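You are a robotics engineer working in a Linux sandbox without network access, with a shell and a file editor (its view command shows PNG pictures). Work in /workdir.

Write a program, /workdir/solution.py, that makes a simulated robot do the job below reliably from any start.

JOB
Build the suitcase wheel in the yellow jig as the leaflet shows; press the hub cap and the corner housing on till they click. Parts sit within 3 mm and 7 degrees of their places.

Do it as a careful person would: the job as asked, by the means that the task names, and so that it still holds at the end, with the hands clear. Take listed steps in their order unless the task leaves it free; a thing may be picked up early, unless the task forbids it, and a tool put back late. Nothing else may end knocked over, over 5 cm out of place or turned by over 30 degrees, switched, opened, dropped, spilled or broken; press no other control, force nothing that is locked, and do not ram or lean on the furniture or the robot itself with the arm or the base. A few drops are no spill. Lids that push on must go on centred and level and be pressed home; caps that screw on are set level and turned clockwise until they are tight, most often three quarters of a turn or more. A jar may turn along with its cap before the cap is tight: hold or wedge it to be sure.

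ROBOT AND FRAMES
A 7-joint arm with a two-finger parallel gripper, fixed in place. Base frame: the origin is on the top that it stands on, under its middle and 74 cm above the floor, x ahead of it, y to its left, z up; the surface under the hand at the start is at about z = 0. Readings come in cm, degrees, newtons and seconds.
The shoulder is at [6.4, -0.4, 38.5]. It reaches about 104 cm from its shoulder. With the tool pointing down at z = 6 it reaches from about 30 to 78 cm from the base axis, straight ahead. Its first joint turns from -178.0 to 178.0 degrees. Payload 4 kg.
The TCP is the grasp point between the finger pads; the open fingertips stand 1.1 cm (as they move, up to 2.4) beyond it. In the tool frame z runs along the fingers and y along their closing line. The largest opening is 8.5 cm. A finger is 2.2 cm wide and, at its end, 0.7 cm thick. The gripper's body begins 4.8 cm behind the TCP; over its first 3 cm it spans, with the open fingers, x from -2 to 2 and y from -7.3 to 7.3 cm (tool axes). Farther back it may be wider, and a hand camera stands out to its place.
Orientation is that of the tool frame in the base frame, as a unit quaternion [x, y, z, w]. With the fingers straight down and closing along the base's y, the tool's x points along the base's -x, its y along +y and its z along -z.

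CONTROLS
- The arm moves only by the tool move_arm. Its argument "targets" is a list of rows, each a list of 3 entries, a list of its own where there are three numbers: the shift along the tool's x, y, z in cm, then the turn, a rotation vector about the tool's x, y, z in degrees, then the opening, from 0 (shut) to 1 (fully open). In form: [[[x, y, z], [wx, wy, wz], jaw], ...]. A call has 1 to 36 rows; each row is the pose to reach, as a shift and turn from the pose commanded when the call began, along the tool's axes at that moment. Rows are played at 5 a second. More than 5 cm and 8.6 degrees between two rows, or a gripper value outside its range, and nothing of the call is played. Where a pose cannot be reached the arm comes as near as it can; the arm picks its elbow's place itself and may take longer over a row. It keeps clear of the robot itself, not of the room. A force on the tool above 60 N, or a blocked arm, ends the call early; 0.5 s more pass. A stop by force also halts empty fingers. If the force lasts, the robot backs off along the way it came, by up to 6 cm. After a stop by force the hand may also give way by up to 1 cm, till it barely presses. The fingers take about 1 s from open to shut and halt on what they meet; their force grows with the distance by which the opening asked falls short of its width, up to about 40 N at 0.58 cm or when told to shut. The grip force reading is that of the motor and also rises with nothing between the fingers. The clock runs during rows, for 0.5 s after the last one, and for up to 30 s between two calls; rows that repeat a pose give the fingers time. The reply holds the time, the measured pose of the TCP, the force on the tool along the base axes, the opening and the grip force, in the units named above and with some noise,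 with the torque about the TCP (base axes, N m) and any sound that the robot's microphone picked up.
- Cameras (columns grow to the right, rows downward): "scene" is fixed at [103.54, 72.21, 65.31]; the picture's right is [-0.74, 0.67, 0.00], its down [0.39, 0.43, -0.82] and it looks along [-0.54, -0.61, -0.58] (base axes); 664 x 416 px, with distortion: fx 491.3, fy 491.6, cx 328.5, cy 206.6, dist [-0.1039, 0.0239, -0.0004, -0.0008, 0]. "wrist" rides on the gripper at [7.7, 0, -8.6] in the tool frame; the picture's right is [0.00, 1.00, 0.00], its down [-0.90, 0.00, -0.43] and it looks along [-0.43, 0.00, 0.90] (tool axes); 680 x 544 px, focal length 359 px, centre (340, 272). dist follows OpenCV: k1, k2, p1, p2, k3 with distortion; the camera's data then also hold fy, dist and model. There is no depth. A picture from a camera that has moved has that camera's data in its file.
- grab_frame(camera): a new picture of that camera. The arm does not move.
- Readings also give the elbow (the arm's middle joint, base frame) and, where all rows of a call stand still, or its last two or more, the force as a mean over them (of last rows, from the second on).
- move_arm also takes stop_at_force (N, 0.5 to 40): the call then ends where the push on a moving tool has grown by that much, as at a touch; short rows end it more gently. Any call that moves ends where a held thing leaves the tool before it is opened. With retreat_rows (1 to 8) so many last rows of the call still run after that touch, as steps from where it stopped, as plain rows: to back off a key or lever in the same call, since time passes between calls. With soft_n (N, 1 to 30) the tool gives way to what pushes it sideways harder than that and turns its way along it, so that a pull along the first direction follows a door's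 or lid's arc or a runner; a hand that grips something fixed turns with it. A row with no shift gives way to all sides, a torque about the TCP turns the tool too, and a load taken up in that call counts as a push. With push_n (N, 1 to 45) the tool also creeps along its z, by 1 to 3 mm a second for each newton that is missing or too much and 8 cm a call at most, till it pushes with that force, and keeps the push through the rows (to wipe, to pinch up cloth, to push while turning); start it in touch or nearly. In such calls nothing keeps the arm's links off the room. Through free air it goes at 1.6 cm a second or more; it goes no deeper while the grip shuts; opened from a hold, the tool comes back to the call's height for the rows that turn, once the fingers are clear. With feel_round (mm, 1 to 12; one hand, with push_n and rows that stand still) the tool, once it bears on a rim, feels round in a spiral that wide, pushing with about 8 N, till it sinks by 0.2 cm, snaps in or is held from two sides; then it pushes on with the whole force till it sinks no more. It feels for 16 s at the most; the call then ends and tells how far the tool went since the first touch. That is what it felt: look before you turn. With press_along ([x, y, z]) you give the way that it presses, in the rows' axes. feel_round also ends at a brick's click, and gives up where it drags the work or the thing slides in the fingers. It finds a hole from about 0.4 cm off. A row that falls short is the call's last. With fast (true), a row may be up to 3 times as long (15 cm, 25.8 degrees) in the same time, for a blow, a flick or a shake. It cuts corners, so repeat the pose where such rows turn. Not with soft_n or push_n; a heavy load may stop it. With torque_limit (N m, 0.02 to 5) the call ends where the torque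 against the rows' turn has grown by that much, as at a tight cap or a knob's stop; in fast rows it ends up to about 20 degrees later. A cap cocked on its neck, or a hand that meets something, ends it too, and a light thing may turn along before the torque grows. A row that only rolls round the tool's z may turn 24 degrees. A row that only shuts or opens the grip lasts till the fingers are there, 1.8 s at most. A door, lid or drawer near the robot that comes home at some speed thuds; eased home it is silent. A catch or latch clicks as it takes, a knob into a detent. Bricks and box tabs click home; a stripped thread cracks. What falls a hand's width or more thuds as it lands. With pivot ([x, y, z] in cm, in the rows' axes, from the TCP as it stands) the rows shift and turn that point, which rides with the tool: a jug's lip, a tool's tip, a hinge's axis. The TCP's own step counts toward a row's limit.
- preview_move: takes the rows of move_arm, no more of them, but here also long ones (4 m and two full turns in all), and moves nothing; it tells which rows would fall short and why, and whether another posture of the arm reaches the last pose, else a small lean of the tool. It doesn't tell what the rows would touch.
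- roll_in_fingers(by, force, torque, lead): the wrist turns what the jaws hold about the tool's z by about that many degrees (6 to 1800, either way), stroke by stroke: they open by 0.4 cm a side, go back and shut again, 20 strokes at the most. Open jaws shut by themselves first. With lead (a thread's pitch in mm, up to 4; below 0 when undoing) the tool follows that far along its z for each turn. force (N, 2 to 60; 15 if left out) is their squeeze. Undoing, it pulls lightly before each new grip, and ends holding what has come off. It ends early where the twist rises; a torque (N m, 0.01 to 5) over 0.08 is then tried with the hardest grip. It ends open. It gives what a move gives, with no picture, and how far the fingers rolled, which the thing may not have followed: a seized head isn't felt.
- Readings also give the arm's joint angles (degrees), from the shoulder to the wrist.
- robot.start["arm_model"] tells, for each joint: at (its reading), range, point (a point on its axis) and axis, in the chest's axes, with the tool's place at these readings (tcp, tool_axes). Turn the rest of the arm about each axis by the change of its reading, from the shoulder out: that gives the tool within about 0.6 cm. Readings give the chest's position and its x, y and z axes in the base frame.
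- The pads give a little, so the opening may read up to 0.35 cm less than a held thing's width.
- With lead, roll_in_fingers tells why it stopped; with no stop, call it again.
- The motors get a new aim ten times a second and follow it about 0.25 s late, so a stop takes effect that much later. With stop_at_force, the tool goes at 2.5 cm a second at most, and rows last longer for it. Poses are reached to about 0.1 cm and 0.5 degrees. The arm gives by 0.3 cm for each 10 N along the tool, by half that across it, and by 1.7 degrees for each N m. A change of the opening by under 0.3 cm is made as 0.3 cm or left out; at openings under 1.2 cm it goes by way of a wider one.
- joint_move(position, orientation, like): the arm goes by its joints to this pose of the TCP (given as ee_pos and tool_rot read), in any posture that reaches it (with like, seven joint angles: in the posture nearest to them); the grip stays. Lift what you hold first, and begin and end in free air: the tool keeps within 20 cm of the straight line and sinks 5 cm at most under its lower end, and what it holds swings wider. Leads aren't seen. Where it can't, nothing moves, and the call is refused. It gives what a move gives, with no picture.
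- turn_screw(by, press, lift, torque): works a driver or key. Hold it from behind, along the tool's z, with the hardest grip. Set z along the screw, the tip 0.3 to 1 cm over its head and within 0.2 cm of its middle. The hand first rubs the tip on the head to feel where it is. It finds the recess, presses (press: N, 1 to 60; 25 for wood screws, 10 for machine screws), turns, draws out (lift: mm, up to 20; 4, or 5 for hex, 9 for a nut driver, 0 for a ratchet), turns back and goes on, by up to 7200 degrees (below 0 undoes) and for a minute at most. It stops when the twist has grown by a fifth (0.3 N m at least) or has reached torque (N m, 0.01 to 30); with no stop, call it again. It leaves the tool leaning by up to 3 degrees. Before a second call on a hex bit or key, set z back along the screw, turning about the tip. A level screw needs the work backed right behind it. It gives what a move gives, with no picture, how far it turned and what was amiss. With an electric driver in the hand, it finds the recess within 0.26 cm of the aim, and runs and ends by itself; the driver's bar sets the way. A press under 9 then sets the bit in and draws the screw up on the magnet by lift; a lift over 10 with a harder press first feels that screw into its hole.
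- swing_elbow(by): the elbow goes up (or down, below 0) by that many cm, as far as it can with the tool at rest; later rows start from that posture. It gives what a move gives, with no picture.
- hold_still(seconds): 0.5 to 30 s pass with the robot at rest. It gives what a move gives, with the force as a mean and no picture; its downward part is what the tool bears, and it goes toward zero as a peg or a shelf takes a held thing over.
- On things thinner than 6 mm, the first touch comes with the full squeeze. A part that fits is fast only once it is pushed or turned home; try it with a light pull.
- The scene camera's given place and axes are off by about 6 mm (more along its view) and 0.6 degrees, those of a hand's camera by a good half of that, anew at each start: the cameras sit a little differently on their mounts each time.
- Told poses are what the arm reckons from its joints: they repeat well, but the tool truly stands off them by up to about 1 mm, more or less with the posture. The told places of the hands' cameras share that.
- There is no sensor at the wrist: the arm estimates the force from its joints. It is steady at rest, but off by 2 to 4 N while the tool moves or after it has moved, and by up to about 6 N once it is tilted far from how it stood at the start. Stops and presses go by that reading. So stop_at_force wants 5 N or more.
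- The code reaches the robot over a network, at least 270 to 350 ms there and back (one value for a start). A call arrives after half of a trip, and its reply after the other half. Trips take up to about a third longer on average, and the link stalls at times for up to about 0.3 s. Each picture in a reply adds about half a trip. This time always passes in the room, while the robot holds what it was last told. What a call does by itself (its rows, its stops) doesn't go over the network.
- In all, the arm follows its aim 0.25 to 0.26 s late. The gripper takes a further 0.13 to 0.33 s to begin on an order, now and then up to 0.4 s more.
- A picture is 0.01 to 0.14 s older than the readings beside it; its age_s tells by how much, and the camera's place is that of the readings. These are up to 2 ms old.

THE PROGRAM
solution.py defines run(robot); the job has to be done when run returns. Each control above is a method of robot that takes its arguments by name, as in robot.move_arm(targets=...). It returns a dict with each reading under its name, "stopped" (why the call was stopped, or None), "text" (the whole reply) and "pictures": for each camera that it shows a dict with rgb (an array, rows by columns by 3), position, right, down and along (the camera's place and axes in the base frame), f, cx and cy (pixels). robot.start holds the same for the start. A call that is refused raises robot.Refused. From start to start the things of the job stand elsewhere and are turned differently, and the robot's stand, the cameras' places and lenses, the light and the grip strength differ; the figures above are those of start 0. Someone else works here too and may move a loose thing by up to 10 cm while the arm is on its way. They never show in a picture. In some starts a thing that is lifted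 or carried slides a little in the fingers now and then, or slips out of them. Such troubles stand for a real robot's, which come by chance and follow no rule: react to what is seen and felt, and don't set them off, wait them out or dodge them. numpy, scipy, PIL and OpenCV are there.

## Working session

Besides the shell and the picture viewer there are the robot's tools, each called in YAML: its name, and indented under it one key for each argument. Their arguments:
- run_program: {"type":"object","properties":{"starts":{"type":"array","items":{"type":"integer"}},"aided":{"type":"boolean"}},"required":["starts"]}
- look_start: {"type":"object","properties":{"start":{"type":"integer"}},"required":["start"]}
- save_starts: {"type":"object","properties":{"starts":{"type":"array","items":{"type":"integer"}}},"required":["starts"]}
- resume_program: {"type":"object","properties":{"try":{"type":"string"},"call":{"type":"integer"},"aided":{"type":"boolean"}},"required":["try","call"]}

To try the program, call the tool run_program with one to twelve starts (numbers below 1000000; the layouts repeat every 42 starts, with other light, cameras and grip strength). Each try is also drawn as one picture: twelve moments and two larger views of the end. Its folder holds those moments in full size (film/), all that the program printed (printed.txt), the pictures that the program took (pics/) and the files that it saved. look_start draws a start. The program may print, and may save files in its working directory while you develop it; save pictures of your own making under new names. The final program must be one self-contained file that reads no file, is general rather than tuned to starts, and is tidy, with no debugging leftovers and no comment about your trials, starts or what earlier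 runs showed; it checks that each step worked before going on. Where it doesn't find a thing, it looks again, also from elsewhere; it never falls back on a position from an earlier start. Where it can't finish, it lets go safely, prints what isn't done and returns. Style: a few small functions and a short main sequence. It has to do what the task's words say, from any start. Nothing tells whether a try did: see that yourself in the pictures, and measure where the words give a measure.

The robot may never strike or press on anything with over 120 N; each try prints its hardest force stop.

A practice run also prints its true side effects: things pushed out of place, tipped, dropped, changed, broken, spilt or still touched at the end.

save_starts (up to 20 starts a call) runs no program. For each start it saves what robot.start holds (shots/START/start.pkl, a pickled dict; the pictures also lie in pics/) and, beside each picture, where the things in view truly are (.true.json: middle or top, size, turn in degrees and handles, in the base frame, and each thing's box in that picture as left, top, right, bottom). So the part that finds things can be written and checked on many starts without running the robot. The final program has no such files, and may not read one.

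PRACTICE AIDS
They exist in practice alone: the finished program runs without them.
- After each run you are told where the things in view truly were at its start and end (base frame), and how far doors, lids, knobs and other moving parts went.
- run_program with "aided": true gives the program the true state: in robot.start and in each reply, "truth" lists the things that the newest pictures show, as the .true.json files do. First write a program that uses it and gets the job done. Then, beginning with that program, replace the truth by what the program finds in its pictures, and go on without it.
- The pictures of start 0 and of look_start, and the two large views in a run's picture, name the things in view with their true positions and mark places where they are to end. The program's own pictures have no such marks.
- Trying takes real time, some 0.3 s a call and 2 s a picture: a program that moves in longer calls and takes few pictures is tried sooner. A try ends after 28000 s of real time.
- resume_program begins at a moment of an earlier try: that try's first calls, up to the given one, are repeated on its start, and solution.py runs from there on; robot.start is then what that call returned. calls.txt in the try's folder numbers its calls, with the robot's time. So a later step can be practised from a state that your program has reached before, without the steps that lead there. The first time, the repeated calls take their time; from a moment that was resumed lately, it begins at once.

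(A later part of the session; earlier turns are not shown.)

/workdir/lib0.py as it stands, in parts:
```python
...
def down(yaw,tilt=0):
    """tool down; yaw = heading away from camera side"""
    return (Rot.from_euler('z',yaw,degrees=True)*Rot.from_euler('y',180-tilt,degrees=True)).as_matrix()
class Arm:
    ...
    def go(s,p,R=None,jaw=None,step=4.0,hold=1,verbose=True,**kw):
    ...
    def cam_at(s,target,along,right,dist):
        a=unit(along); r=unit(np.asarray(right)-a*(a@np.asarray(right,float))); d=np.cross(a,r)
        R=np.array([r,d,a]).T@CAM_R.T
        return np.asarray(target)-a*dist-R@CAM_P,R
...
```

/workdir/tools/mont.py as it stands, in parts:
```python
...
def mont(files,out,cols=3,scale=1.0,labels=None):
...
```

View /workdir/view/a.png

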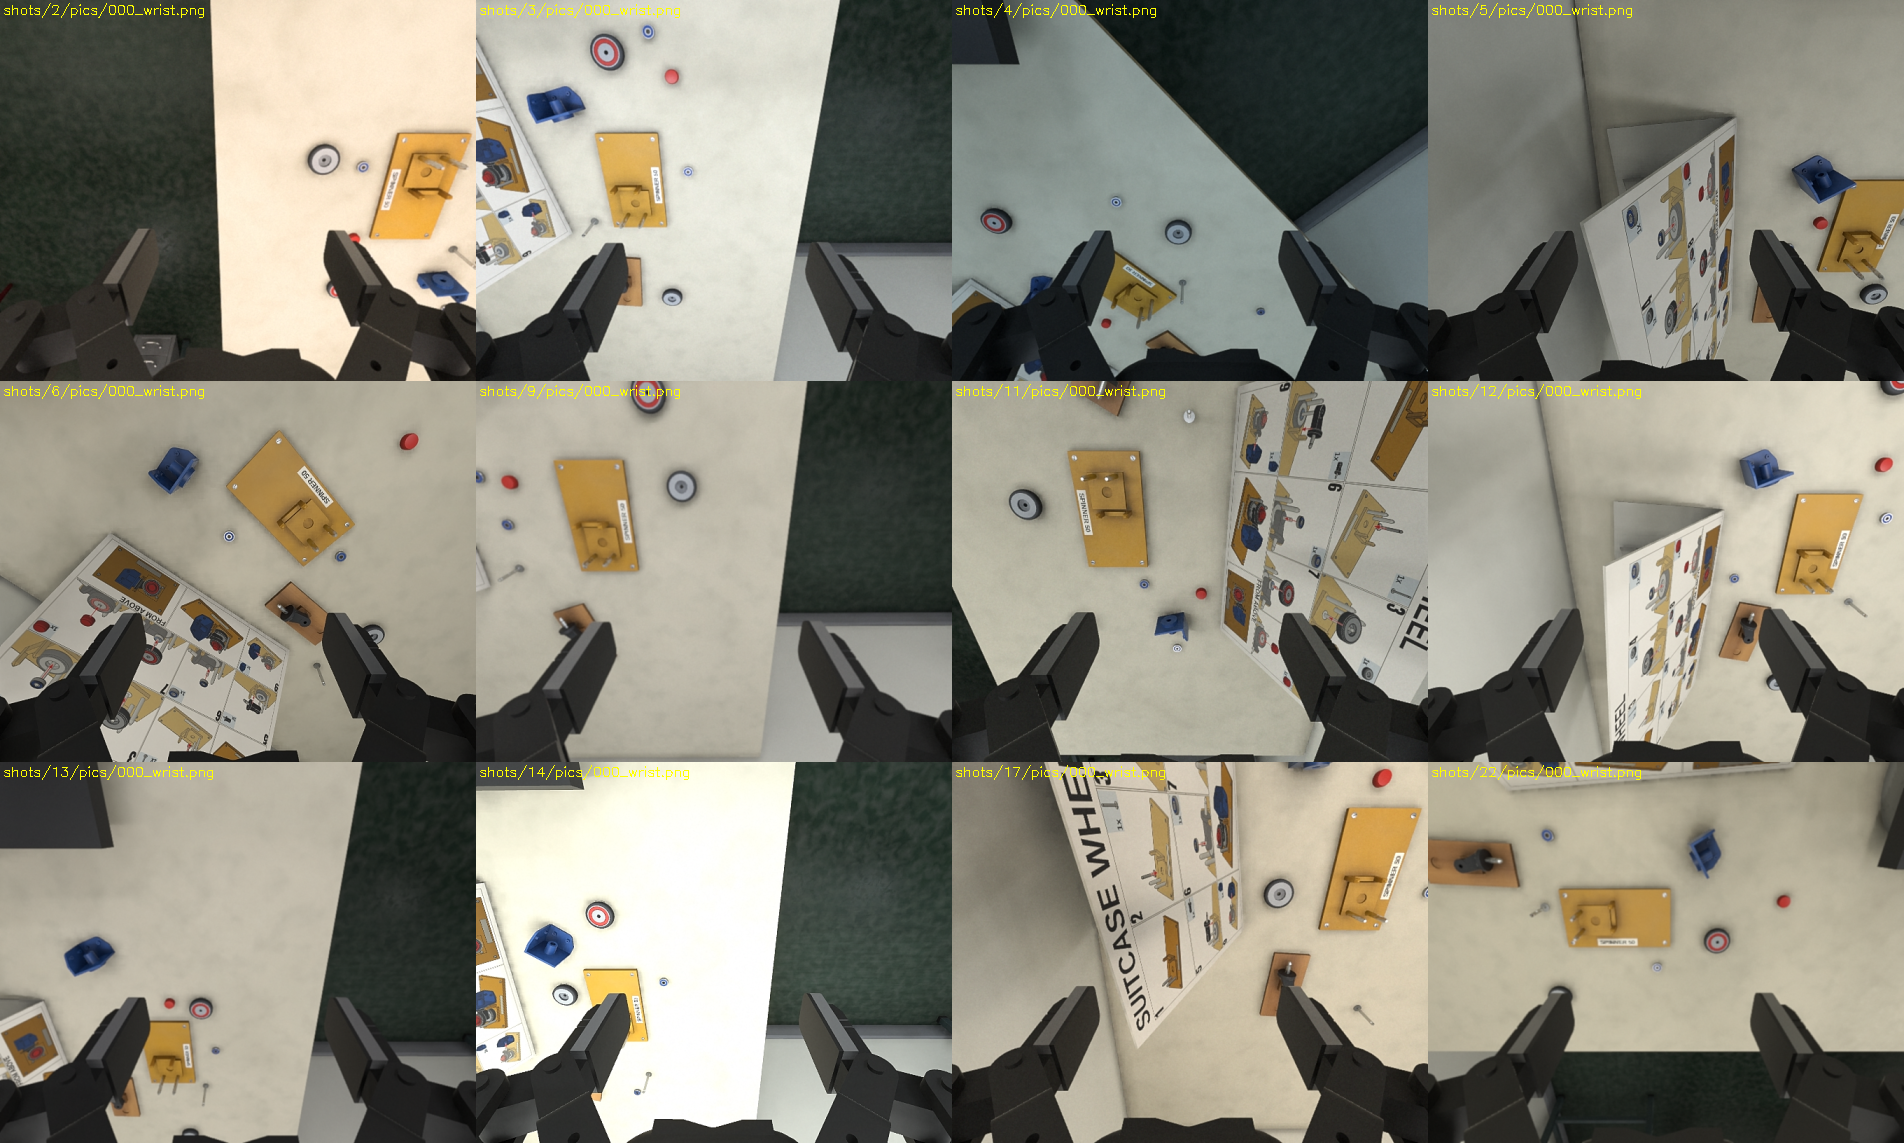

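```bash
cd /workdir; cat > tools/tri.py <<'E'
import pickle,numpy as np
np.set_printoptions(precision=2,suppress=True,linewidth=200)
def cam(n): return pickle.load(open(f'/workdir/runs/005_start1/x_{n}.pkl','rb'))['pic']
def ray(n,u,v):
    c=cam(n); d=c['right']*(u-c['cx'])/c['f']+c['down']*(v-c['cy'])/c['f']+c['along']; return c['position'],d/np.linalg.norm(d)
off={'jig0':(0,0),'jig1':(680,0),'jig2':(1360,0),'jig3':(0,440),'jig5':(680,440),'jig6':(1360,440)}
names=['fork0','fork1','fork2','fork3','fork4','pin0','wheelG','cap','cap1','wheelR','hous0','hous1','hous2','hous3','hous4','hous5']
def pix(n,u,v):
    if n in off: return 679-(u-off[n][0]),439-(v-off[n][1])
    k=names.index(n); return 489-(u-k%4*480)/1.6,339-(v-k//4*400)/1.6
def tri(**obs):
    A=np.zeros((3,3));b=np.zeros(3)
    for n,(u,v) in obs.items():
        o,d=ray(n,*pix(n,u,v)); M=np.eye(3)-np.outer(d,d); A+=M;b+=M@o
    return np.linalg.solve(A,b)
def onz(n,u,v,z):
    o,d=ray(n,*pix(n,u,v)); return o+d*(z-o[2])/d[2]
if __name__=='__main__':
  P=dict(
  pocket=tri(jig0=(342,185),jig1=(1022,193),jig2=(1701,201),jig3=(300,668),jig5=(983,659),jig6=(1663,670)),
  cmm=tri(jig0=(252,87),jig1=(943,116),jig2=(1619,146),jig3=(140,786),jig5=(872,758),jig6=(1505,744)),
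  cmp=tri(jig0=(432,87),jig1=(1100,116),jig2=(1781,146),jig3=(214,608),jig5=(880,560),jig6=(1592,646)),
  cpp=tri(jig0=(432,407),jig3=(524,608),jig5=(1226,562),jig6=(1864,647)),
  cpm=tri(jig0=(251,406),jig3=(629,787),jig5=(1233,761),jig6=(1981,745)),
  smm=tri(jig0=(267,102),jig3=(170,760),jig5=(889,742),jig6=(1538,727)),
  spp=tri(jig0=(416,392),jig3=(514,616),jig5=(1209,578),jig6=(1856,650)),
  l1=tri(jig0=(257,181),jig3=(284,775),jig5=(978,754),jig6=(1646,737)),
  l2=tri(jig0=(281,305),jig3=(459,743),jig5=(1117,728),jig6=(1817,718)),
  postm=tri(jig0=(305,137),jig2=(1668,99),jig3=(223,616),jig5=(908,709),jig6=(1606,592)),
  postp=tri(jig0=(380,137),jig2=(1735,99),jig3=(242,568),jig5=(910,622),jig6=(1622,579)),
  pedpm=tri(jig0=(295,231),jig2=(1645,240),jig3=(355,717),jig5=(1033,712),jig6=(1714,697)),
  pedmm=tri(jig0=(295,135),jig3=(228,717),jig6=(1595,697)),
  pedpp=tri(jig0=(389,231),jig3=(355,629),jig5=(1033,607)),
  crm=tri(jig0=(320,253),jig2=(1675,213),jig3=(371,649),jig5=(1049,687),jig6=(1727,630)),
  crp=tri(jig0=(402,253),jig2=(1776,213),jig3=(366,588),jig5=(1049,594),jig6=(1722,608)),
  )
  x=P['cpm']+P['cpp']-P['cmm']-P['cmp']; x[2]=0; x/=np.linalg.norm(x); R=np.array([x,np.cross([0,0,1],x),[0,0,1]]); o=P['pocket']*[1,1,0]
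  print(o,np.degrees(np.arctan2(x[1],x[0])))
  for k,v in P.items(): print(k,R@(v-o))
  F=dict(eye=tri(fork0=(147,225),fork1=(625,196),fork2=(1111,168),fork3=(1667,111),fork4=(226,495)),
  tip=tri(fork0=(366,181),fork1=(846,183),fork2=(1320,208),fork3=(1668,305),fork4=(231,724)),
  root=tri(fork0=(286,183),fork1=(768,185),fork2=(1240,195),fork4=(240,640)),
  bpp=tri(fork0=(372,100),fork1=(843,162),fork2=(1346,222),fork3=(1763,382),fork4=(309,746)),
  bpm=tri(fork0=(382,322),fork1=(895,361),fork2=(1321,378),fork3=(1496,347),fork4=(84,713)))
  x=F['tip']-F['root']; x[2]=0; x/=np.linalg.norm(x); R=np.array([x,np.cross([0,0,1],x),[0,0,1]]); o=F['eye']*[1,1,0]
  print(o,np.degrees(np.arctan2(x[1],x[0])))
  for k,v in F.items(): print(k,R@(v-o))
  for uv in [(107,225),(186,225),(170,190),(252,143),(174,253),(256,232),(254,128),(285,126),(286,242),(257,242)]: print(uv,R@(onz('fork0',*uv,3.3 if uv[0]<253 or uv==(256,232) else 2.5)-o))
  H=dict(a=tri(hous0=(1156,898),hous1=(1639,866),hous2=(128,1384),hous3=(674,1532),hous4=(1203,1514),hous5=(1747,1428)),
  b=tri(hous0=(1323,1005),hous1=(1797,950),hous2=(238,1265),hous3=(649,1288),hous4=(1093,1359),hous5=(1567,1337)),
  bore=tri(hous1=(1671,1001),hous2=(243,1408)),
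  s1=tri(hous0=(1153,989),hous1=(1631,1018),hous2=(236,1475),hous3=(757,1468),hous4=(1238,1435)),
  s2=tri(hous0=(1214,1028),hous1=(1693,1057),hous2=(275,1418)))
  y=H['b']-H['a']; y[2]=0; y/=np.linalg.norm(y); R=np.array([np.cross(y,[0,0,1]),y,[0,0,1]]); o=(H['a']+H['b'])/2*[1,1,0]
  print(o,np.degrees(np.arctan2(R[0,1],R[0,0])))
  for k,v in H.items(): print(k,R@(v-o))
E
python3 tools/tri.py
```

```text
[55.89 21.92  0.  ] -179.97993859876522
pocket [0.   0.   1.39]
cmm [-5.82 -5.34  0.67]
cmp [-5.73  5.34  0.72]
cpp [13.26  5.35  0.69]
cpm [13.15 -5.35  0.72]
smm [-4.89 -4.41  0.82]
spp [12.25  4.39  0.85]
l1 [-0.22 -5.    0.79]
l2 [ 7.09 -3.61  0.8 ]
postm [-2.37 -1.65  6.1 ]
postp [-2.37  1.66  6.07]
pedpm [ 2.61 -2.7   1.36]
pedmm [-2.92 -2.69  1.27]
pedpp [2.69 2.72 1.32]
crm [ 3.26 -1.12  4.  ]
crp [3.27 3.03 4.01]
[59.74  9.15  0.  ] -177.4426514496932
eye [0.   0.   3.27]
tip [6.03 0.89 2.52]
root [3.8  0.89 2.52]
bpp [6.71 3.28 0.82]
bpm [ 6.63 -3.44  0.72]
(107, 225) [-0.98  0.01  3.3 ]
(186, 225) [ 1.1  -0.07  3.3 ]
(170, 190) [0.71 0.86 3.3 ]
(252, 143) [2.93 2.02 3.3 ]
(174, 253) [ 0.77 -0.78  3.3 ]
(256, 232) [ 2.94 -0.32  3.3 ]
(254, 128) [3.03 2.46 2.5 ]
(285, 126) [3.9  2.48 2.5 ]
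(286, 242) [ 3.78 -0.73  2.5 ]
(257, 242) [ 2.98 -0.7   2.5 ]
[29.34 13.83  0.  ] 170.1753889953017
a [ 0.   -2.9   4.73]
b [-0.   2.9  5.5]
bore [2.25 0.19 2.71]
s1 [ 2.95 -1.08  0.87]
s2 [2.86 1.47 0.8 ]
```

```bash
cd /workdir
cat lib0.py > solution.py; cat >> solution.py <<'E'
def run(robot):
    a=Arm(robot)
    J={1:(55.9,21.9)}
    pic=robot.start['pictures']['scene']
    hsv=cv2.cvtColor(pic['rgb'],cv2.COLOR_RGB2HSV)
    m=((hsv[...,0]>14)&(hsv[...,0]<30)&(hsv[...,1]>130)&(hsv[...,2]>70)).astype(np.uint8)
    n,lab,st,cen=cv2.connectedComponentsWithStats(m); k=1+np.argmax(st[1:,4]); u,v=cen[k]
    xy=cv2.undistortPoints(np.array([[[u,v]]]),np.array([[pic['f'],0,pic['cx']],[0,pic['fy'],pic['cy']],[0,0,1]]),pic['dist'])[0,0]
    d=pic['right']*xy[0]+pic['down']*xy[1]+pic['along']; J=pic['position']+d*(0.8-pic['position'][2])/d[2]
    print(J)
    h=np.degrees(np.arctan2(J[1],J[0]-6))
    def snap(name):
        g=a.r.grab_frame(camera='wrist'); pic=g['pictures']['wrist']
        pickle.dump(dict(pic=pic,last={k:v for k,v in a.last.items() if k!='pictures'}),open(f'x_{name}.pkl','wb'))
    def view(name,t,yaw,el,dist):
        al=Rot.from_euler('z',yaw,degrees=True).apply([np.sin(np.radians(el)),0,-np.cos(np.radians(el))])
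        right=Rot.from_euler('z',yaw,degrees=True).apply([0,1,0])
        p,R=a.cam_at(t,al,right,dist)
        p=p+R@CAM_R[:,1]*dist*0.15
        a.go(p,R,hold=2)
        snap(name)
    a.go([a.p[0],a.p[1],36]); a.go([J[0],J[1],34],down(h))
    for j in (1,.8,.6,.4,.25,.07,0):
        a.go(a.p,jaw=j,hold=5); snap(f'grip{int(j*100)}')
    a.go(a.p,jaw=1,hold=3)
    view('jig0',J,h,25.5,22)
    view('jig1',J,h,25.5,32)
    view('jig2',J,h+70,25.5,22)
    view('jig3',J,h-70,25.5,22)
    view('jig4',J,h,50,20)
    view('jig5',J,h,5,22)
    view('jig6',J,h-140,25.5,22)
E
```

```text
(no output)
```

run_program:
  starts: [1,4,9,14,11]
  aided: true

```text
start 1: the program ran to its end; ended at 54 s after 31 calls; force stops 0; side effects: none; picture: runs/006_start1/film.png
truly, at the start (base frame, cm): axle pin middle [63.1, 30.0, 2.7], turned -1.0 degrees; spinner wheel middle [73.3, 16.0, 0.7], turned 6.0 degrees; ball bearing middle [46.3, 34.3, 0.3], turned -141.0 degrees; wheel fork middle [57.3, 8.3, 2.5], turned 19.0 degrees; ball bearing middle [23.9, 30.4, 0.3], turned -158.0 degrees; spinner wheel middle [35.1, 31.5, 0.7], turned 161.0 degrees; hub cap middle [51.1, 35.4, 0.6], turned 22.0 degrees; corner housing middle [27.6, 13.8, 2.8], turned -156.0 degrees; wheel leaflet middle [47.8, -10.2, 13.3], turned 179.0 degrees; fork board middle [60.5, 9.2, 1.3], turned -178.0 degrees
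truly, at the end (base frame, cm): axle pin middle [63.1, 30.0, 2.7], turned -1.0 degrees; spinner wheel middle [73.3, 16.0, 0.7], turned 6.0 degrees; ball bearing middle [46.3, 34.3, 0.3], turned -141.0 degrees; wheel fork middle [57.3, 8.3, 2.5], turned 19.0 degrees; ball bearing middle [23.9, 30.4, 0.3], turned -158.0 degrees; spinner wheel middle [35.1, 31.5, 0.7], turned 161.0 degrees; hub cap middle [51.1, 35.4, 0.6], turned 22.0 degrees; corner housing middle [27.6, 13.8, 2.8], turned -156.0 degrees; fork board middle [60.5, 9.2, 1.3], turned -178.0 degrees; wheel leaflet middle [47.8, -10.2, 13.3], turned 179.0 degrees
[52.23258441 22.21797071  0.8       ]
go [44.87 10.1  36.  ] err [-0.02  0.01 -0.06] rot 0.0 F [0.8, -0.2, -0.3] gap 8.53 0.1 
go [52.23 22.22 34.  ] err [-0.    0.04 -0.03] rot 0.01 F [-2.0, -1.1, -0.5] gap 8.53 0.1 
go [52.23 22.22 34.  ] err [-0.02 -0.01 -0.02] rot 0.12 F [-2.0, -1.1, -0.4] gap 8.53 0.1 
go [52.23 22.22 34.  ] err [-0.02 -0.01 -0.01] rot 0.12 F [-2.1, -1.3, -0.5] gap 6.85 0.1 
go [52.23 22.22 34.  ] err [-0.02 -0.01 -0.02] rot 0.12 F [-2.1, -1.3, -0.6] gap 5.12 0.1 
go [52.23 22.22 34.  ] err [-0.02 -0.01 -0.01] rot 0.12 F [-2.2, -1.1, -0.5] gap 3.45 0.1 
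go [52.23 22.22 34.  ] err [-0.02 -0.01 -0.02] rot 0.12 F [-2.1, -1.0, -0.6] gap 2.12 0.0 
go [52.23 22.22 34.  ] err [-0.03  0.   -0.02] rot 0.12 F [-2.2, -1.1, -0.6] gap 0.68 0.0 
go [52.23 22.22 34.  ] err [-0.02 -0.01 -0.02] rot 0.12 F [-2.3, -1.1, -0.7] gap 0.0 28.1 
go [52.23 22.22 34.  ] err [-0.02 -0.01 -0.03] rot 0.12 F [-2.2, -1.0, -0.7] gap 8.47 0.0 
go [53.32 22.74 13.48] err [-0.07 -0.03 -0.  ] rot 0.11 F [-0.6, -0.2, 1.3] gap 8.53 0.1 
go [50.66 21.46 23.15] err [-0.01  0.02  0.02] rot 0.14 F [-0.2, -1.6, -1.7] gap 8.47 0.1 
go [52.11 23.42 13.48] err [-0.37 -0.53  2.56] rot 18.74 F [-1.7, 0.6, -0.1] gap 8.53 0.0 
go [53.1  21.37 13.48] err [ 0.03 -0.02 -0.  ] rot 0.58 F [-0.8, 0.9, -0.1] gap 8.53 0.2 
go [49.69 21.   11.33] err [-0.01 -0.03 -0.06] rot 0.37 F [-0.6, 0.4, -1.0] gap 8.53 0.0 
go [57.26 24.63 12.25] err [-0.04 -0.01  0.01] rot 0.23 F [0.6, -0.5, -0.9] gap 8.53 0.1 
go [51.73 21.12 13.48] err [ 0.04 -0.04  0.06] rot 0.49 F [-0.1, 0.3, -0.3] gap 8.53 0.1

start 4: the program ran to its end; ended at 53 s after 31 calls; force stops 0; side effects: none; picture: runs/006_start4/film.png
truly, at the start (base frame, cm): axle pin middle [52.8, 39.7, 2.7], turned -25.0 degrees; spinner wheel middle [39.7, 39.1, 0.7], turned 4.0 degrees; ball bearing middle [61.3, 57.0, 0.3], turned -18.0 degrees; wheel fork middle [73.9, 35.3, 2.5], turned 55.0 degrees; ball bearing middle [33.5, 28.3, 0.3], turned 37.0 degrees; spinner wheel middle [37.3, 6.3, 0.7], turned -151.0 degrees; hub cap middle [65.0, 22.0, 0.6], turned 38.0 degrees; corner housing middle [53.6, 10.2, 2.8], turned -76.0 degrees
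truly, at the end (base frame, cm): axle pin middle [52.8, 39.7, 2.7], turned -25.0 degrees; spinner wheel middle [39.7, 39.1, 0.7], turned 4.0 degrees; ball bearing middle [61.3, 57.0, 0.3], turned -18.0 degrees; wheel fork middle [73.9, 35.3, 2.5], turned 55.0 degrees; ball bearing middle [33.5, 28.3, 0.3], turned 37.0 degrees; spinner wheel middle [37.3, 6.3, 0.7], turned -151.0 degrees; hub cap middle [65.0, 22.0, 0.6], turned 38.0 degrees; corner housing middle [53.6, 10.2, 2.8], turned -76.0 degrees; fork board middle [75.9, 37.9, 1.3], turned -142.0 degrees; wheel leaflet middle [73.8, 1.9, 13.3], turned -141.0 degrees
[53.41015217 26.93837362  0.8       ]
go [20.67 41.56 36.  ] err [-0.03  0.01 -0.06] rot 0.11 F [0.5, 1.1, 1.7] gap 8.53 0.0 
go [53.41 26.94 34.  ] err [-0.01 -0.1  -0.08] rot 0.13 F [-0.3, 0.1, -2.2] gap 8.53 0.0 
go [53.41 26.94 34.  ] err [-0.06 -0.06 -0.06] rot 0.05 F [-0.5, 0.1, -2.2] gap 8.53 0.0 
go [53.41 26.94 34.  ] err [-0.06 -0.06 -0.06] rot 0.05 F [-0.4, 0.2, -2.0] gap 6.84 0.1 
go [53.41 26.94 34.  ] err [-0.06 -0.06 -0.07] rot 0.05 F [-0.5, 0.1, -1.9] gap 5.12 0.2 
go [53.41 26.94 34.  ] err [-0.06 -0.06 -0.07] rot 0.05 F [-0.4, 0.3, -2.0] gap 3.43 0.2 
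go [53.41 26.94 34.  ] err [-0.06 -0.06 -0.08] rot 0.05 F [-0.5, 0.2, -1.9] gap 2.13 0.0 
go [53.41 26.94 34.  ] err [-0.06 -0.06 -0.08] rot 0.05 F [-0.6, 0.3, -2.0] gap 0.68 0.1 
go [53.41 26.94 34.  ] err [-0.06 -0.05 -0.09] rot 0.05 F [-0.6, 0.0, -2.0] gap 0.0 28.2 
go [53.41 26.94 34.  ] err [-0.05 -0.05 -0.04] rot 0.05 F [-0.1, -0.5, -2.0] gap 8.53 0.1 
go [54.46 27.54 13.48] err [-0.03 -0.03 -0.06] rot 0.06 F [-0.7, -0.4, 0.1] gap 8.53 0.1 
go [51.9  26.08 23.15] err [-0.05 -0.1  -0.01] rot 0.06 F [-0.9, 0.3, -0.5] gap 8.53 0.1 
go [53.21 28.13 13.48] err [-0.41 -0.76  3.2 ] rot 23.5 F [-1.5, -1.6, 2.4] gap 8.53 0.0 
go [54.33 26.15 13.48] err [-0.04  0.03 -0.05] rot 0.22 F [0.3, 0.3, 0.9] gap 8.53 0.0 
go [50.96 25.55 11.33] err [-0.07  0.02 -0.09] rot 0.23 F [1.1, -0.3, 0.7] gap 8.53 0.1 
go [58.26 29.69 12.25] err [-0.04  0.03 -0.04] rot 0.52 F [-1.7, 0.0, -0.5] gap 8.53 0.1 
go [52.99 25.8  13.48] err [-0.02  0.05 -0.02] rot 0.49 F [-0.3, -1.1, -0.7] gap 8.53 0.1

start 9: the program ran to its end; ended at 52 s after 31 calls; force stops 0; side effects: none; picture: runs/006_start9/film.png
truly, at the start (base frame, cm): axle pin middle [56.6, -5.6, 2.7], turned -23.0 degrees; spinner wheel middle [41.6, 26.6, 0.7], turned 149.0 degrees; ball bearing middle [48.0, -4.7, 0.3], turned -145.0 degrees; wheel fork middle [69.9, 2.2, 2.5], turned 35.0 degrees; ball bearing middle [40.0, -6.8, 0.3], turned 176.0 degrees; spinner wheel middle [28.8, 22.5, 0.7], turned 167.0 degrees; hub cap middle [40.8, -1.8, 0.6], turned -58.0 degrees; corner housing middle [22.4, 2.0, 2.8], turned -116.0 degrees
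truly, at the end (base frame, cm): axle pin middle [56.6, -5.6, 2.7], turned -23.0 degrees; spinner wheel middle [41.6, 26.6, 0.7], turned 149.0 degrees; ball bearing middle [48.0, -4.7, 0.3], turned -145.0 degrees; wheel fork middle [69.9, 2.2, 2.5], turned 35.0 degrees; ball bearing middle [40.0, -6.8, 0.3], turned 176.0 degrees; spinner wheel middle [28.8, 22.5, 0.7], turned 167.0 degrees; hub cap middle [40.8, -1.8, 0.6], turned -58.0 degrees; corner housing middle [22.4, 2.0, 2.8], turned -116.0 degrees; fork board middle [72.7, 3.9, 1.3], turned -162.0 degrees; wheel leaflet middle [38.9, -21.1, 13.3], turned 178.0 degrees
[47.35490478 11.38693696  0.8       ]
go [44.22 31.6  36.  ] err [ 0.02 -0.01  0.01] rot 0.0 F [0.5, 0.2, 0.2] gap 8.51 0.1 
go [47.35 11.39 34.  ] err [-0.02 -0.06  0.03] rot 0.28 F [-0.2, 0.5, -1.2] gap 8.51 0.2 
go [47.35 11.39 34.  ] err [-0.03 -0.01  0.03] rot 0.34 F [0.0, 0.9, -1.0] gap 8.51 0.0 
go [47.35 11.39 34.  ] err [-0.03 -0.01  0.02] rot 0.34 F [0.2, 0.5, -1.1] gap 6.83 0.1 
go [47.35 11.39 34.  ] err [-0.03 -0.01  0.03] rot 0.34 F [0.1, 0.6, -1.3] gap 5.12 0.0 
go [47.35 11.39 34.  ] err [-0.03 -0.01  0.03] rot 0.34 F [0.2, 0.7, -1.0] gap 3.44 0.1 
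go [47.35 11.39 34.  ] err [-0.03 -0.01  0.03] rot 0.34 F [0.2, 0.7, -1.1] gap 2.13 0.1 
go [47.35 11.39 34.  ] err [-0.03 -0.01  0.02] rot 0.34 F [0.1, 0.8, -1.2] gap 0.67 0.1 
go [47.35 11.39 34.  ] err [-0.03 -0.01  0.03] rot 0.34 F [0.3, 0.7, -1.0] gap 0.0 28.0 
go [47.35 11.39 34.  ] err [-0.03 -0.02  0.01] rot 0.34 F [-0.2, 0.6, -1.0] gap 8.51 0.1 
go [48.52 11.71 13.48] err [-0.02  0.    0.01] rot 0.32 F [0.9, 0.3, -0.4] gap 8.51 0.1 
go [45.68 10.92 23.15] err [-0.06 -0.02  0.03] rot 0.32 F [0.4, 0.4, 0.0] gap 8.51 0.0 
go [47.45 12.59 13.48] err [-0.14 -0.18  0.88] rot 6.43 F [0.6, 1.4, -0.2] gap 8.51 0.0 
go [48.06 10.4  13.48] err [ 0.    0.02 -0.01] rot 0.43 F [1.1, 0.0, 0.9] gap 8.51 0.1 
go [44.64 10.64 11.33] err [-0.06 -0.03 -0.02] rot 0.3 F [2.4, 0.2, -0.6] gap 8.51 0.1 
go [52.73 12.87 12.25] err [ 0.    0.01 -0.  ] rot 0.31 F [0.3, 2.8, 0.2] gap 8.51 0.1 
go [46.67 10.39 13.48] err [ 0.01 -0.06 -0.01] rot 0.27 F [2.2, 0.1, -0.3] gap 8.51 0.1

start 14: the program ran to its end; ended at 55 s after 31 calls; force stops 0; side effects: none; picture: runs/006_start14/film.png
truly, at the start (base frame, cm): axle pin middle [73.9, 21.1, 2.7], turned 100.0 degrees; spinner wheel middle [48.7, 6.2, 0.7], turned -112.0 degrees; ball bearing middle [80.7, 17.3, 0.3], turned -127.0 degrees; wheel fork middle [72.7, 5.3, 2.5], turned 2.0 degrees; ball bearing middle [45.6, 27.7, 0.3], turned 115.0 degrees; spinner wheel middle [30.9, 17.3, 0.7], turned 153.0 degrees; hub cap middle [63.8, 7.1, 0.6], turned -35.0 degrees; corner housing middle [36.2, 8.1, 2.8], turned 177.0 degrees
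truly, at the end (base frame, cm): axle pin middle [73.9, 21.1, 2.7], turned 100.0 degrees; spinner wheel middle [48.7, 6.2, 0.7], turned -112.0 degrees; ball bearing middle [80.7, 17.3, 0.3], turned -127.0 degrees; wheel fork middle [72.7, 5.3, 2.5], turned 2.0 degrees; ball bearing middle [45.6, 27.7, 0.3], turned 115.0 degrees; spinner wheel middle [30.9, 17.3, 0.7], turned 153.0 degrees; hub cap middle [63.8, 7.1, 0.6], turned -35.0 degrees; corner housing middle [36.2, 8.1, 2.8], turned 177.0 degrees; fork board middle [75.9, 5.3, 1.3], turned 165.0 degrees; wheel leaflet middle [45.0, -13.6, 13.3], turned 175.0 degrees
[52.93820951 15.54140791  0.8       ]
go [24.92 38.64 36.  ] err [ 0.03 -0.02 -0.02] rot 0.0 F [0.8, 0.2, -0.2] gap 8.52 0.0 
go [52.94 15.54 34.  ] err [ 0.11 -0.07 -0.01] rot 0.12 F [-1.3, 0.4, -0.1] gap 8.52 0.1 
go [52.94 15.54 34.  ] err [ 0.08 -0.04  0.  ] rot 0.12 F [-1.2, 0.3, -0.1] gap 8.52 0.0 
go [52.94 15.54 34.  ] err [ 0.    0.03 -0.01] rot 0.12 F [-1.1, 0.2, 0.0] gap 6.83 0.2 
go [52.94 15.54 34.  ] err [ 0.    0.03 -0.01] rot 0.12 F [-1.0, 0.2, -0.1] gap 5.12 0.0 
go [52.94 15.54 34.  ] err [ 0.    0.03 -0.02] rot 0.12 F [-1.0, 0.2, -0.1] gap 3.43 0.0 
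go [52.94 15.54 34.  ] err [ 0.    0.03 -0.02] rot 0.12 F [-1.1, 0.2, -0.2] gap 2.12 0.1 
go [52.94 15.54 34.  ] err [ 0.    0.03 -0.02] rot 0.12 F [-1.0, 0.2, -0.1] gap 0.65 0.0 
go [52.94 15.54 34.  ] err [ 0.    0.03 -0.02] rot 0.12 F [-1.1, 0.2, -0.1] gap 0.0 23.8 
go [52.94 15.54 34.  ] err [ 0.03  0.02 -0.02] rot 0.1 F [-1.3, -0.3, -0.2] gap 8.52 0.1 
go [54.09 15.92 13.48] err [-0.04 -0.03 -0.  ] rot 0.17 F [-1.4, -0.1, -1.4] gap 8.52 0.0 
go [51.28 14.99 23.15] err [-0.02 -0.01  0.03] rot 0.1 F [-1.1, 0.4, -0.9] gap 8.52 0.0 
go [52.97 16.75 13.48] err [-0.4  -0.45  2.11] rot 15.73 F [-1.1, -1.8, 0.0] gap 8.52 0.0 
go [53.69 14.59 13.48] err [0.06 0.01 0.05] rot 0.33 F [-0.3, -0.6, -0.3] gap 8.52 0.0 
go [50.26 14.66 11.33] err [-0.01  0.03 -0.02] rot 0.41 F [-1.6, -1.6, 0.2] gap 8.52 0.1 
go [58.23 17.29 12.25] err [0.05 0.02 0.06] rot 0.3 F [-1.2, -0.4, -0.4] gap 8.52 0.1 
go [52.3  14.51 13.48] err [ 0.05 -0.    0.06] rot 0.24 F [-0.2, -0.2, -1.6] gap 8.52 0.1

start 11: the program ran to its end; ended at 52 s after 31 calls; force stops 0; side effects: none; picture: runs/006_start11/film.png
truly, at the start (base frame, cm): axle pin middle [23.5, 36.3, 2.7], turned 100.0 degrees; spinner wheel middle [36.2, 9.0, 0.7], turned 95.0 degrees; ball bearing middle [51.3, 27.6, 0.3], turned 12.0 degrees; wheel fork middle [18.4, 25.5, 2.5], turned 168.0 degrees; ball bearing middle [67.2, 33.7, 0.3], turned 108.0 degrees; spinner wheel middle [60.6, 13.8, 0.7], turned 34.0 degrees; hub cap middle [53.3, 38.6, 0.6], turned -5.0 degrees; corner housing middle [60.2, 32.9, 2.8], turned 46.0 degrees; wheel leaflet middle [41.0, 52.5, 13.3], turned 0.0 degrees; fork board middle [15.2, 26.4, 1.3], turned -29.0 degrees
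truly, at the end (base frame, cm): axle pin middle [23.5, 36.3, 2.7], turned 100.0 degrees; spinner wheel middle [36.2, 9.0, 0.7], turned 95.0 degrees; ball bearing middle [51.3, 27.6, 0.3], turned 12.0 degrees; wheel fork middle [18.4, 25.5, 2.5], turned 168.0 degrees; ball bearing middle [67.2, 33.7, 0.3], turned 108.0 degrees; spinner wheel middle [60.6, 13.8, 0.7], turned 34.0 degrees; hub cap middle [53.3, 38.6, 0.6], turned -5.0 degrees; corner housing middle [60.2, 32.9, 2.8], turned 46.0 degrees; fork board middle [15.2, 26.4, 1.3], turned -29.0 degrees; wheel leaflet middle [41.0, 52.5, 13.3], turned 0.0 degrees
[38.042739   24.94316605  0.8       ]
go [35.53 36.45 36.  ] err [ 0.   -0.01  0.06] rot 0.0 F [-0.8, -0.5, 0.3] gap 8.53 0.0 
go [38.04 24.94 34.  ] err [-0.02 -0.02  0.04] rot 0.16 F [-1.0, -2.3, 0.9] gap 8.53 0.0 
go [38.04 24.94 34.  ] err [-0.01  0.01  0.03] rot 0.14 F [-1.0, -2.3, 0.8] gap 8.53 0.0 
go [38.04 24.94 34.  ] err [-0.02 -0.    0.02] rot 0.14 F [-1.1, -2.3, 0.8] gap 6.84 0.0 
go [38.04 24.94 34.  ] err [-0.02 -0.    0.02] rot 0.14 F [-1.0, -2.3, 0.7] gap 5.12 0.0 
go [38.04 24.94 34.  ] err [-0.02 -0.    0.01] rot 0.14 F [-1.0, -2.3, 0.7] gap 3.43 0.1 
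go [38.04 24.94 34.  ] err [-0.02 -0.    0.01] rot 0.14 F [-1.0, -2.4, 0.6] gap 2.13 0.1 
go [38.04 24.94 34.  ] err [-0.02 -0.    0.01] rot 0.14 F [-0.9, -2.3, 0.7] gap 0.65 0.1 
go [38.04 24.94 34.  ] err [-0.02 -0.    0.  ] rot 0.14 F [-1.0, -2.3, 0.7] gap 0.0 30.4 
go [38.04 24.94 34.  ] err [-0.02 -0.   -0.01] rot 0.14 F [-0.9, -2.3, 0.7] gap 8.53 0.1 
go [39.   25.69 13.48] err [-0.05 -0.04 -0.01] rot 0.14 F [-1.0, -0.5, 0.3] gap 8.53 0.0 
go [36.67 23.87 23.15] err [ 0.   -0.03 -0.  ] rot 0.13 F [0.3, 0.0, -0.8] gap 8.53 0.1 
go [37.67 26.09 13.48] err [ 0.01 -0.09  0.33] rot 2.21 F [0.3, -0.9, 1.4] gap 8.53 0.0 
go [39.07 24.3  13.48] err [-0.1  -0.17  0.33] rot 2.34 F [-0.7, -0.8, -0.8] gap 8.53 0.1 
go [35.82 23.21 11.33] err [-0.21 -0.09  0.35] rot 2.54 F [1.0, -0.7, 0.0] gap 8.53 0.0 
go [42.44 28.37 12.25] err [ 0.05 -0.29  0.29] rot 2.63 F [-0.3, -1.3, 0.5] gap 8.53 0.1 
go [37.79 23.76 13.48] err [-0.14 -0.09  0.32] rot 2.45 F [0.8, -0.8, 0.6] gap 8.53 0.1
```

```bash
cd /workdir
python3 -c "
import pickle,numpy as np,cv2,glob,sys
sys.path.append('tools');from mont import mont
from scipy.spatial.transform import Rotation as Rot
np.set_printoptions(precision=3,suppress=True,linewidth=200)
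for s in (1,4,14):
  L=[]
  for f in sorted(glob.glob(f'runs/006_start{s}/x_*.pkl')):
    d=pickle.load(open(f,'rb'));w=d['pic'];l=d['last']
    R=Rot.from_quat(l['tool_rot']).as_matrix()
    L.append(np.r_[R.T@(w['position']-l['ee_pos']),R.T@w['along'],R.T@w['right']])
  print(np.mean(L,0),np.std(L,0))
ims=[(pickle.load(open(f'runs/006_start{s}/x_grip{g}.pkl','rb'))['pic']['rgb'][290:,:,::-1]/255.)**0.6*255 for s,g in ((1,100),(1,60),(1,25),(1,0),(14,100),(4,100))]
mont([i.astype(np.uint8) for i in ims],'view/a.png',2,1.45)
"
```

```text
[ 7.66   0.051 -8.592 -0.429  0.001  0.903  0.002  1.    -0.   ] [0.043 0.031 0.015 0.001 0.001 0.    0.    0.    0.001]
[ 7.728  0.011 -8.6   -0.43   0.001  0.903  0.     1.    -0.001] [0.019 0.027 0.018 0.    0.002 0.    0.001 0.    0.002]
[ 7.731 -0.053 -8.588 -0.43   0.     0.903  0.     1.    -0.   ] [0.046 0.033 0.023 0.001 0.001 0.    0.001 0.    0.001]
```

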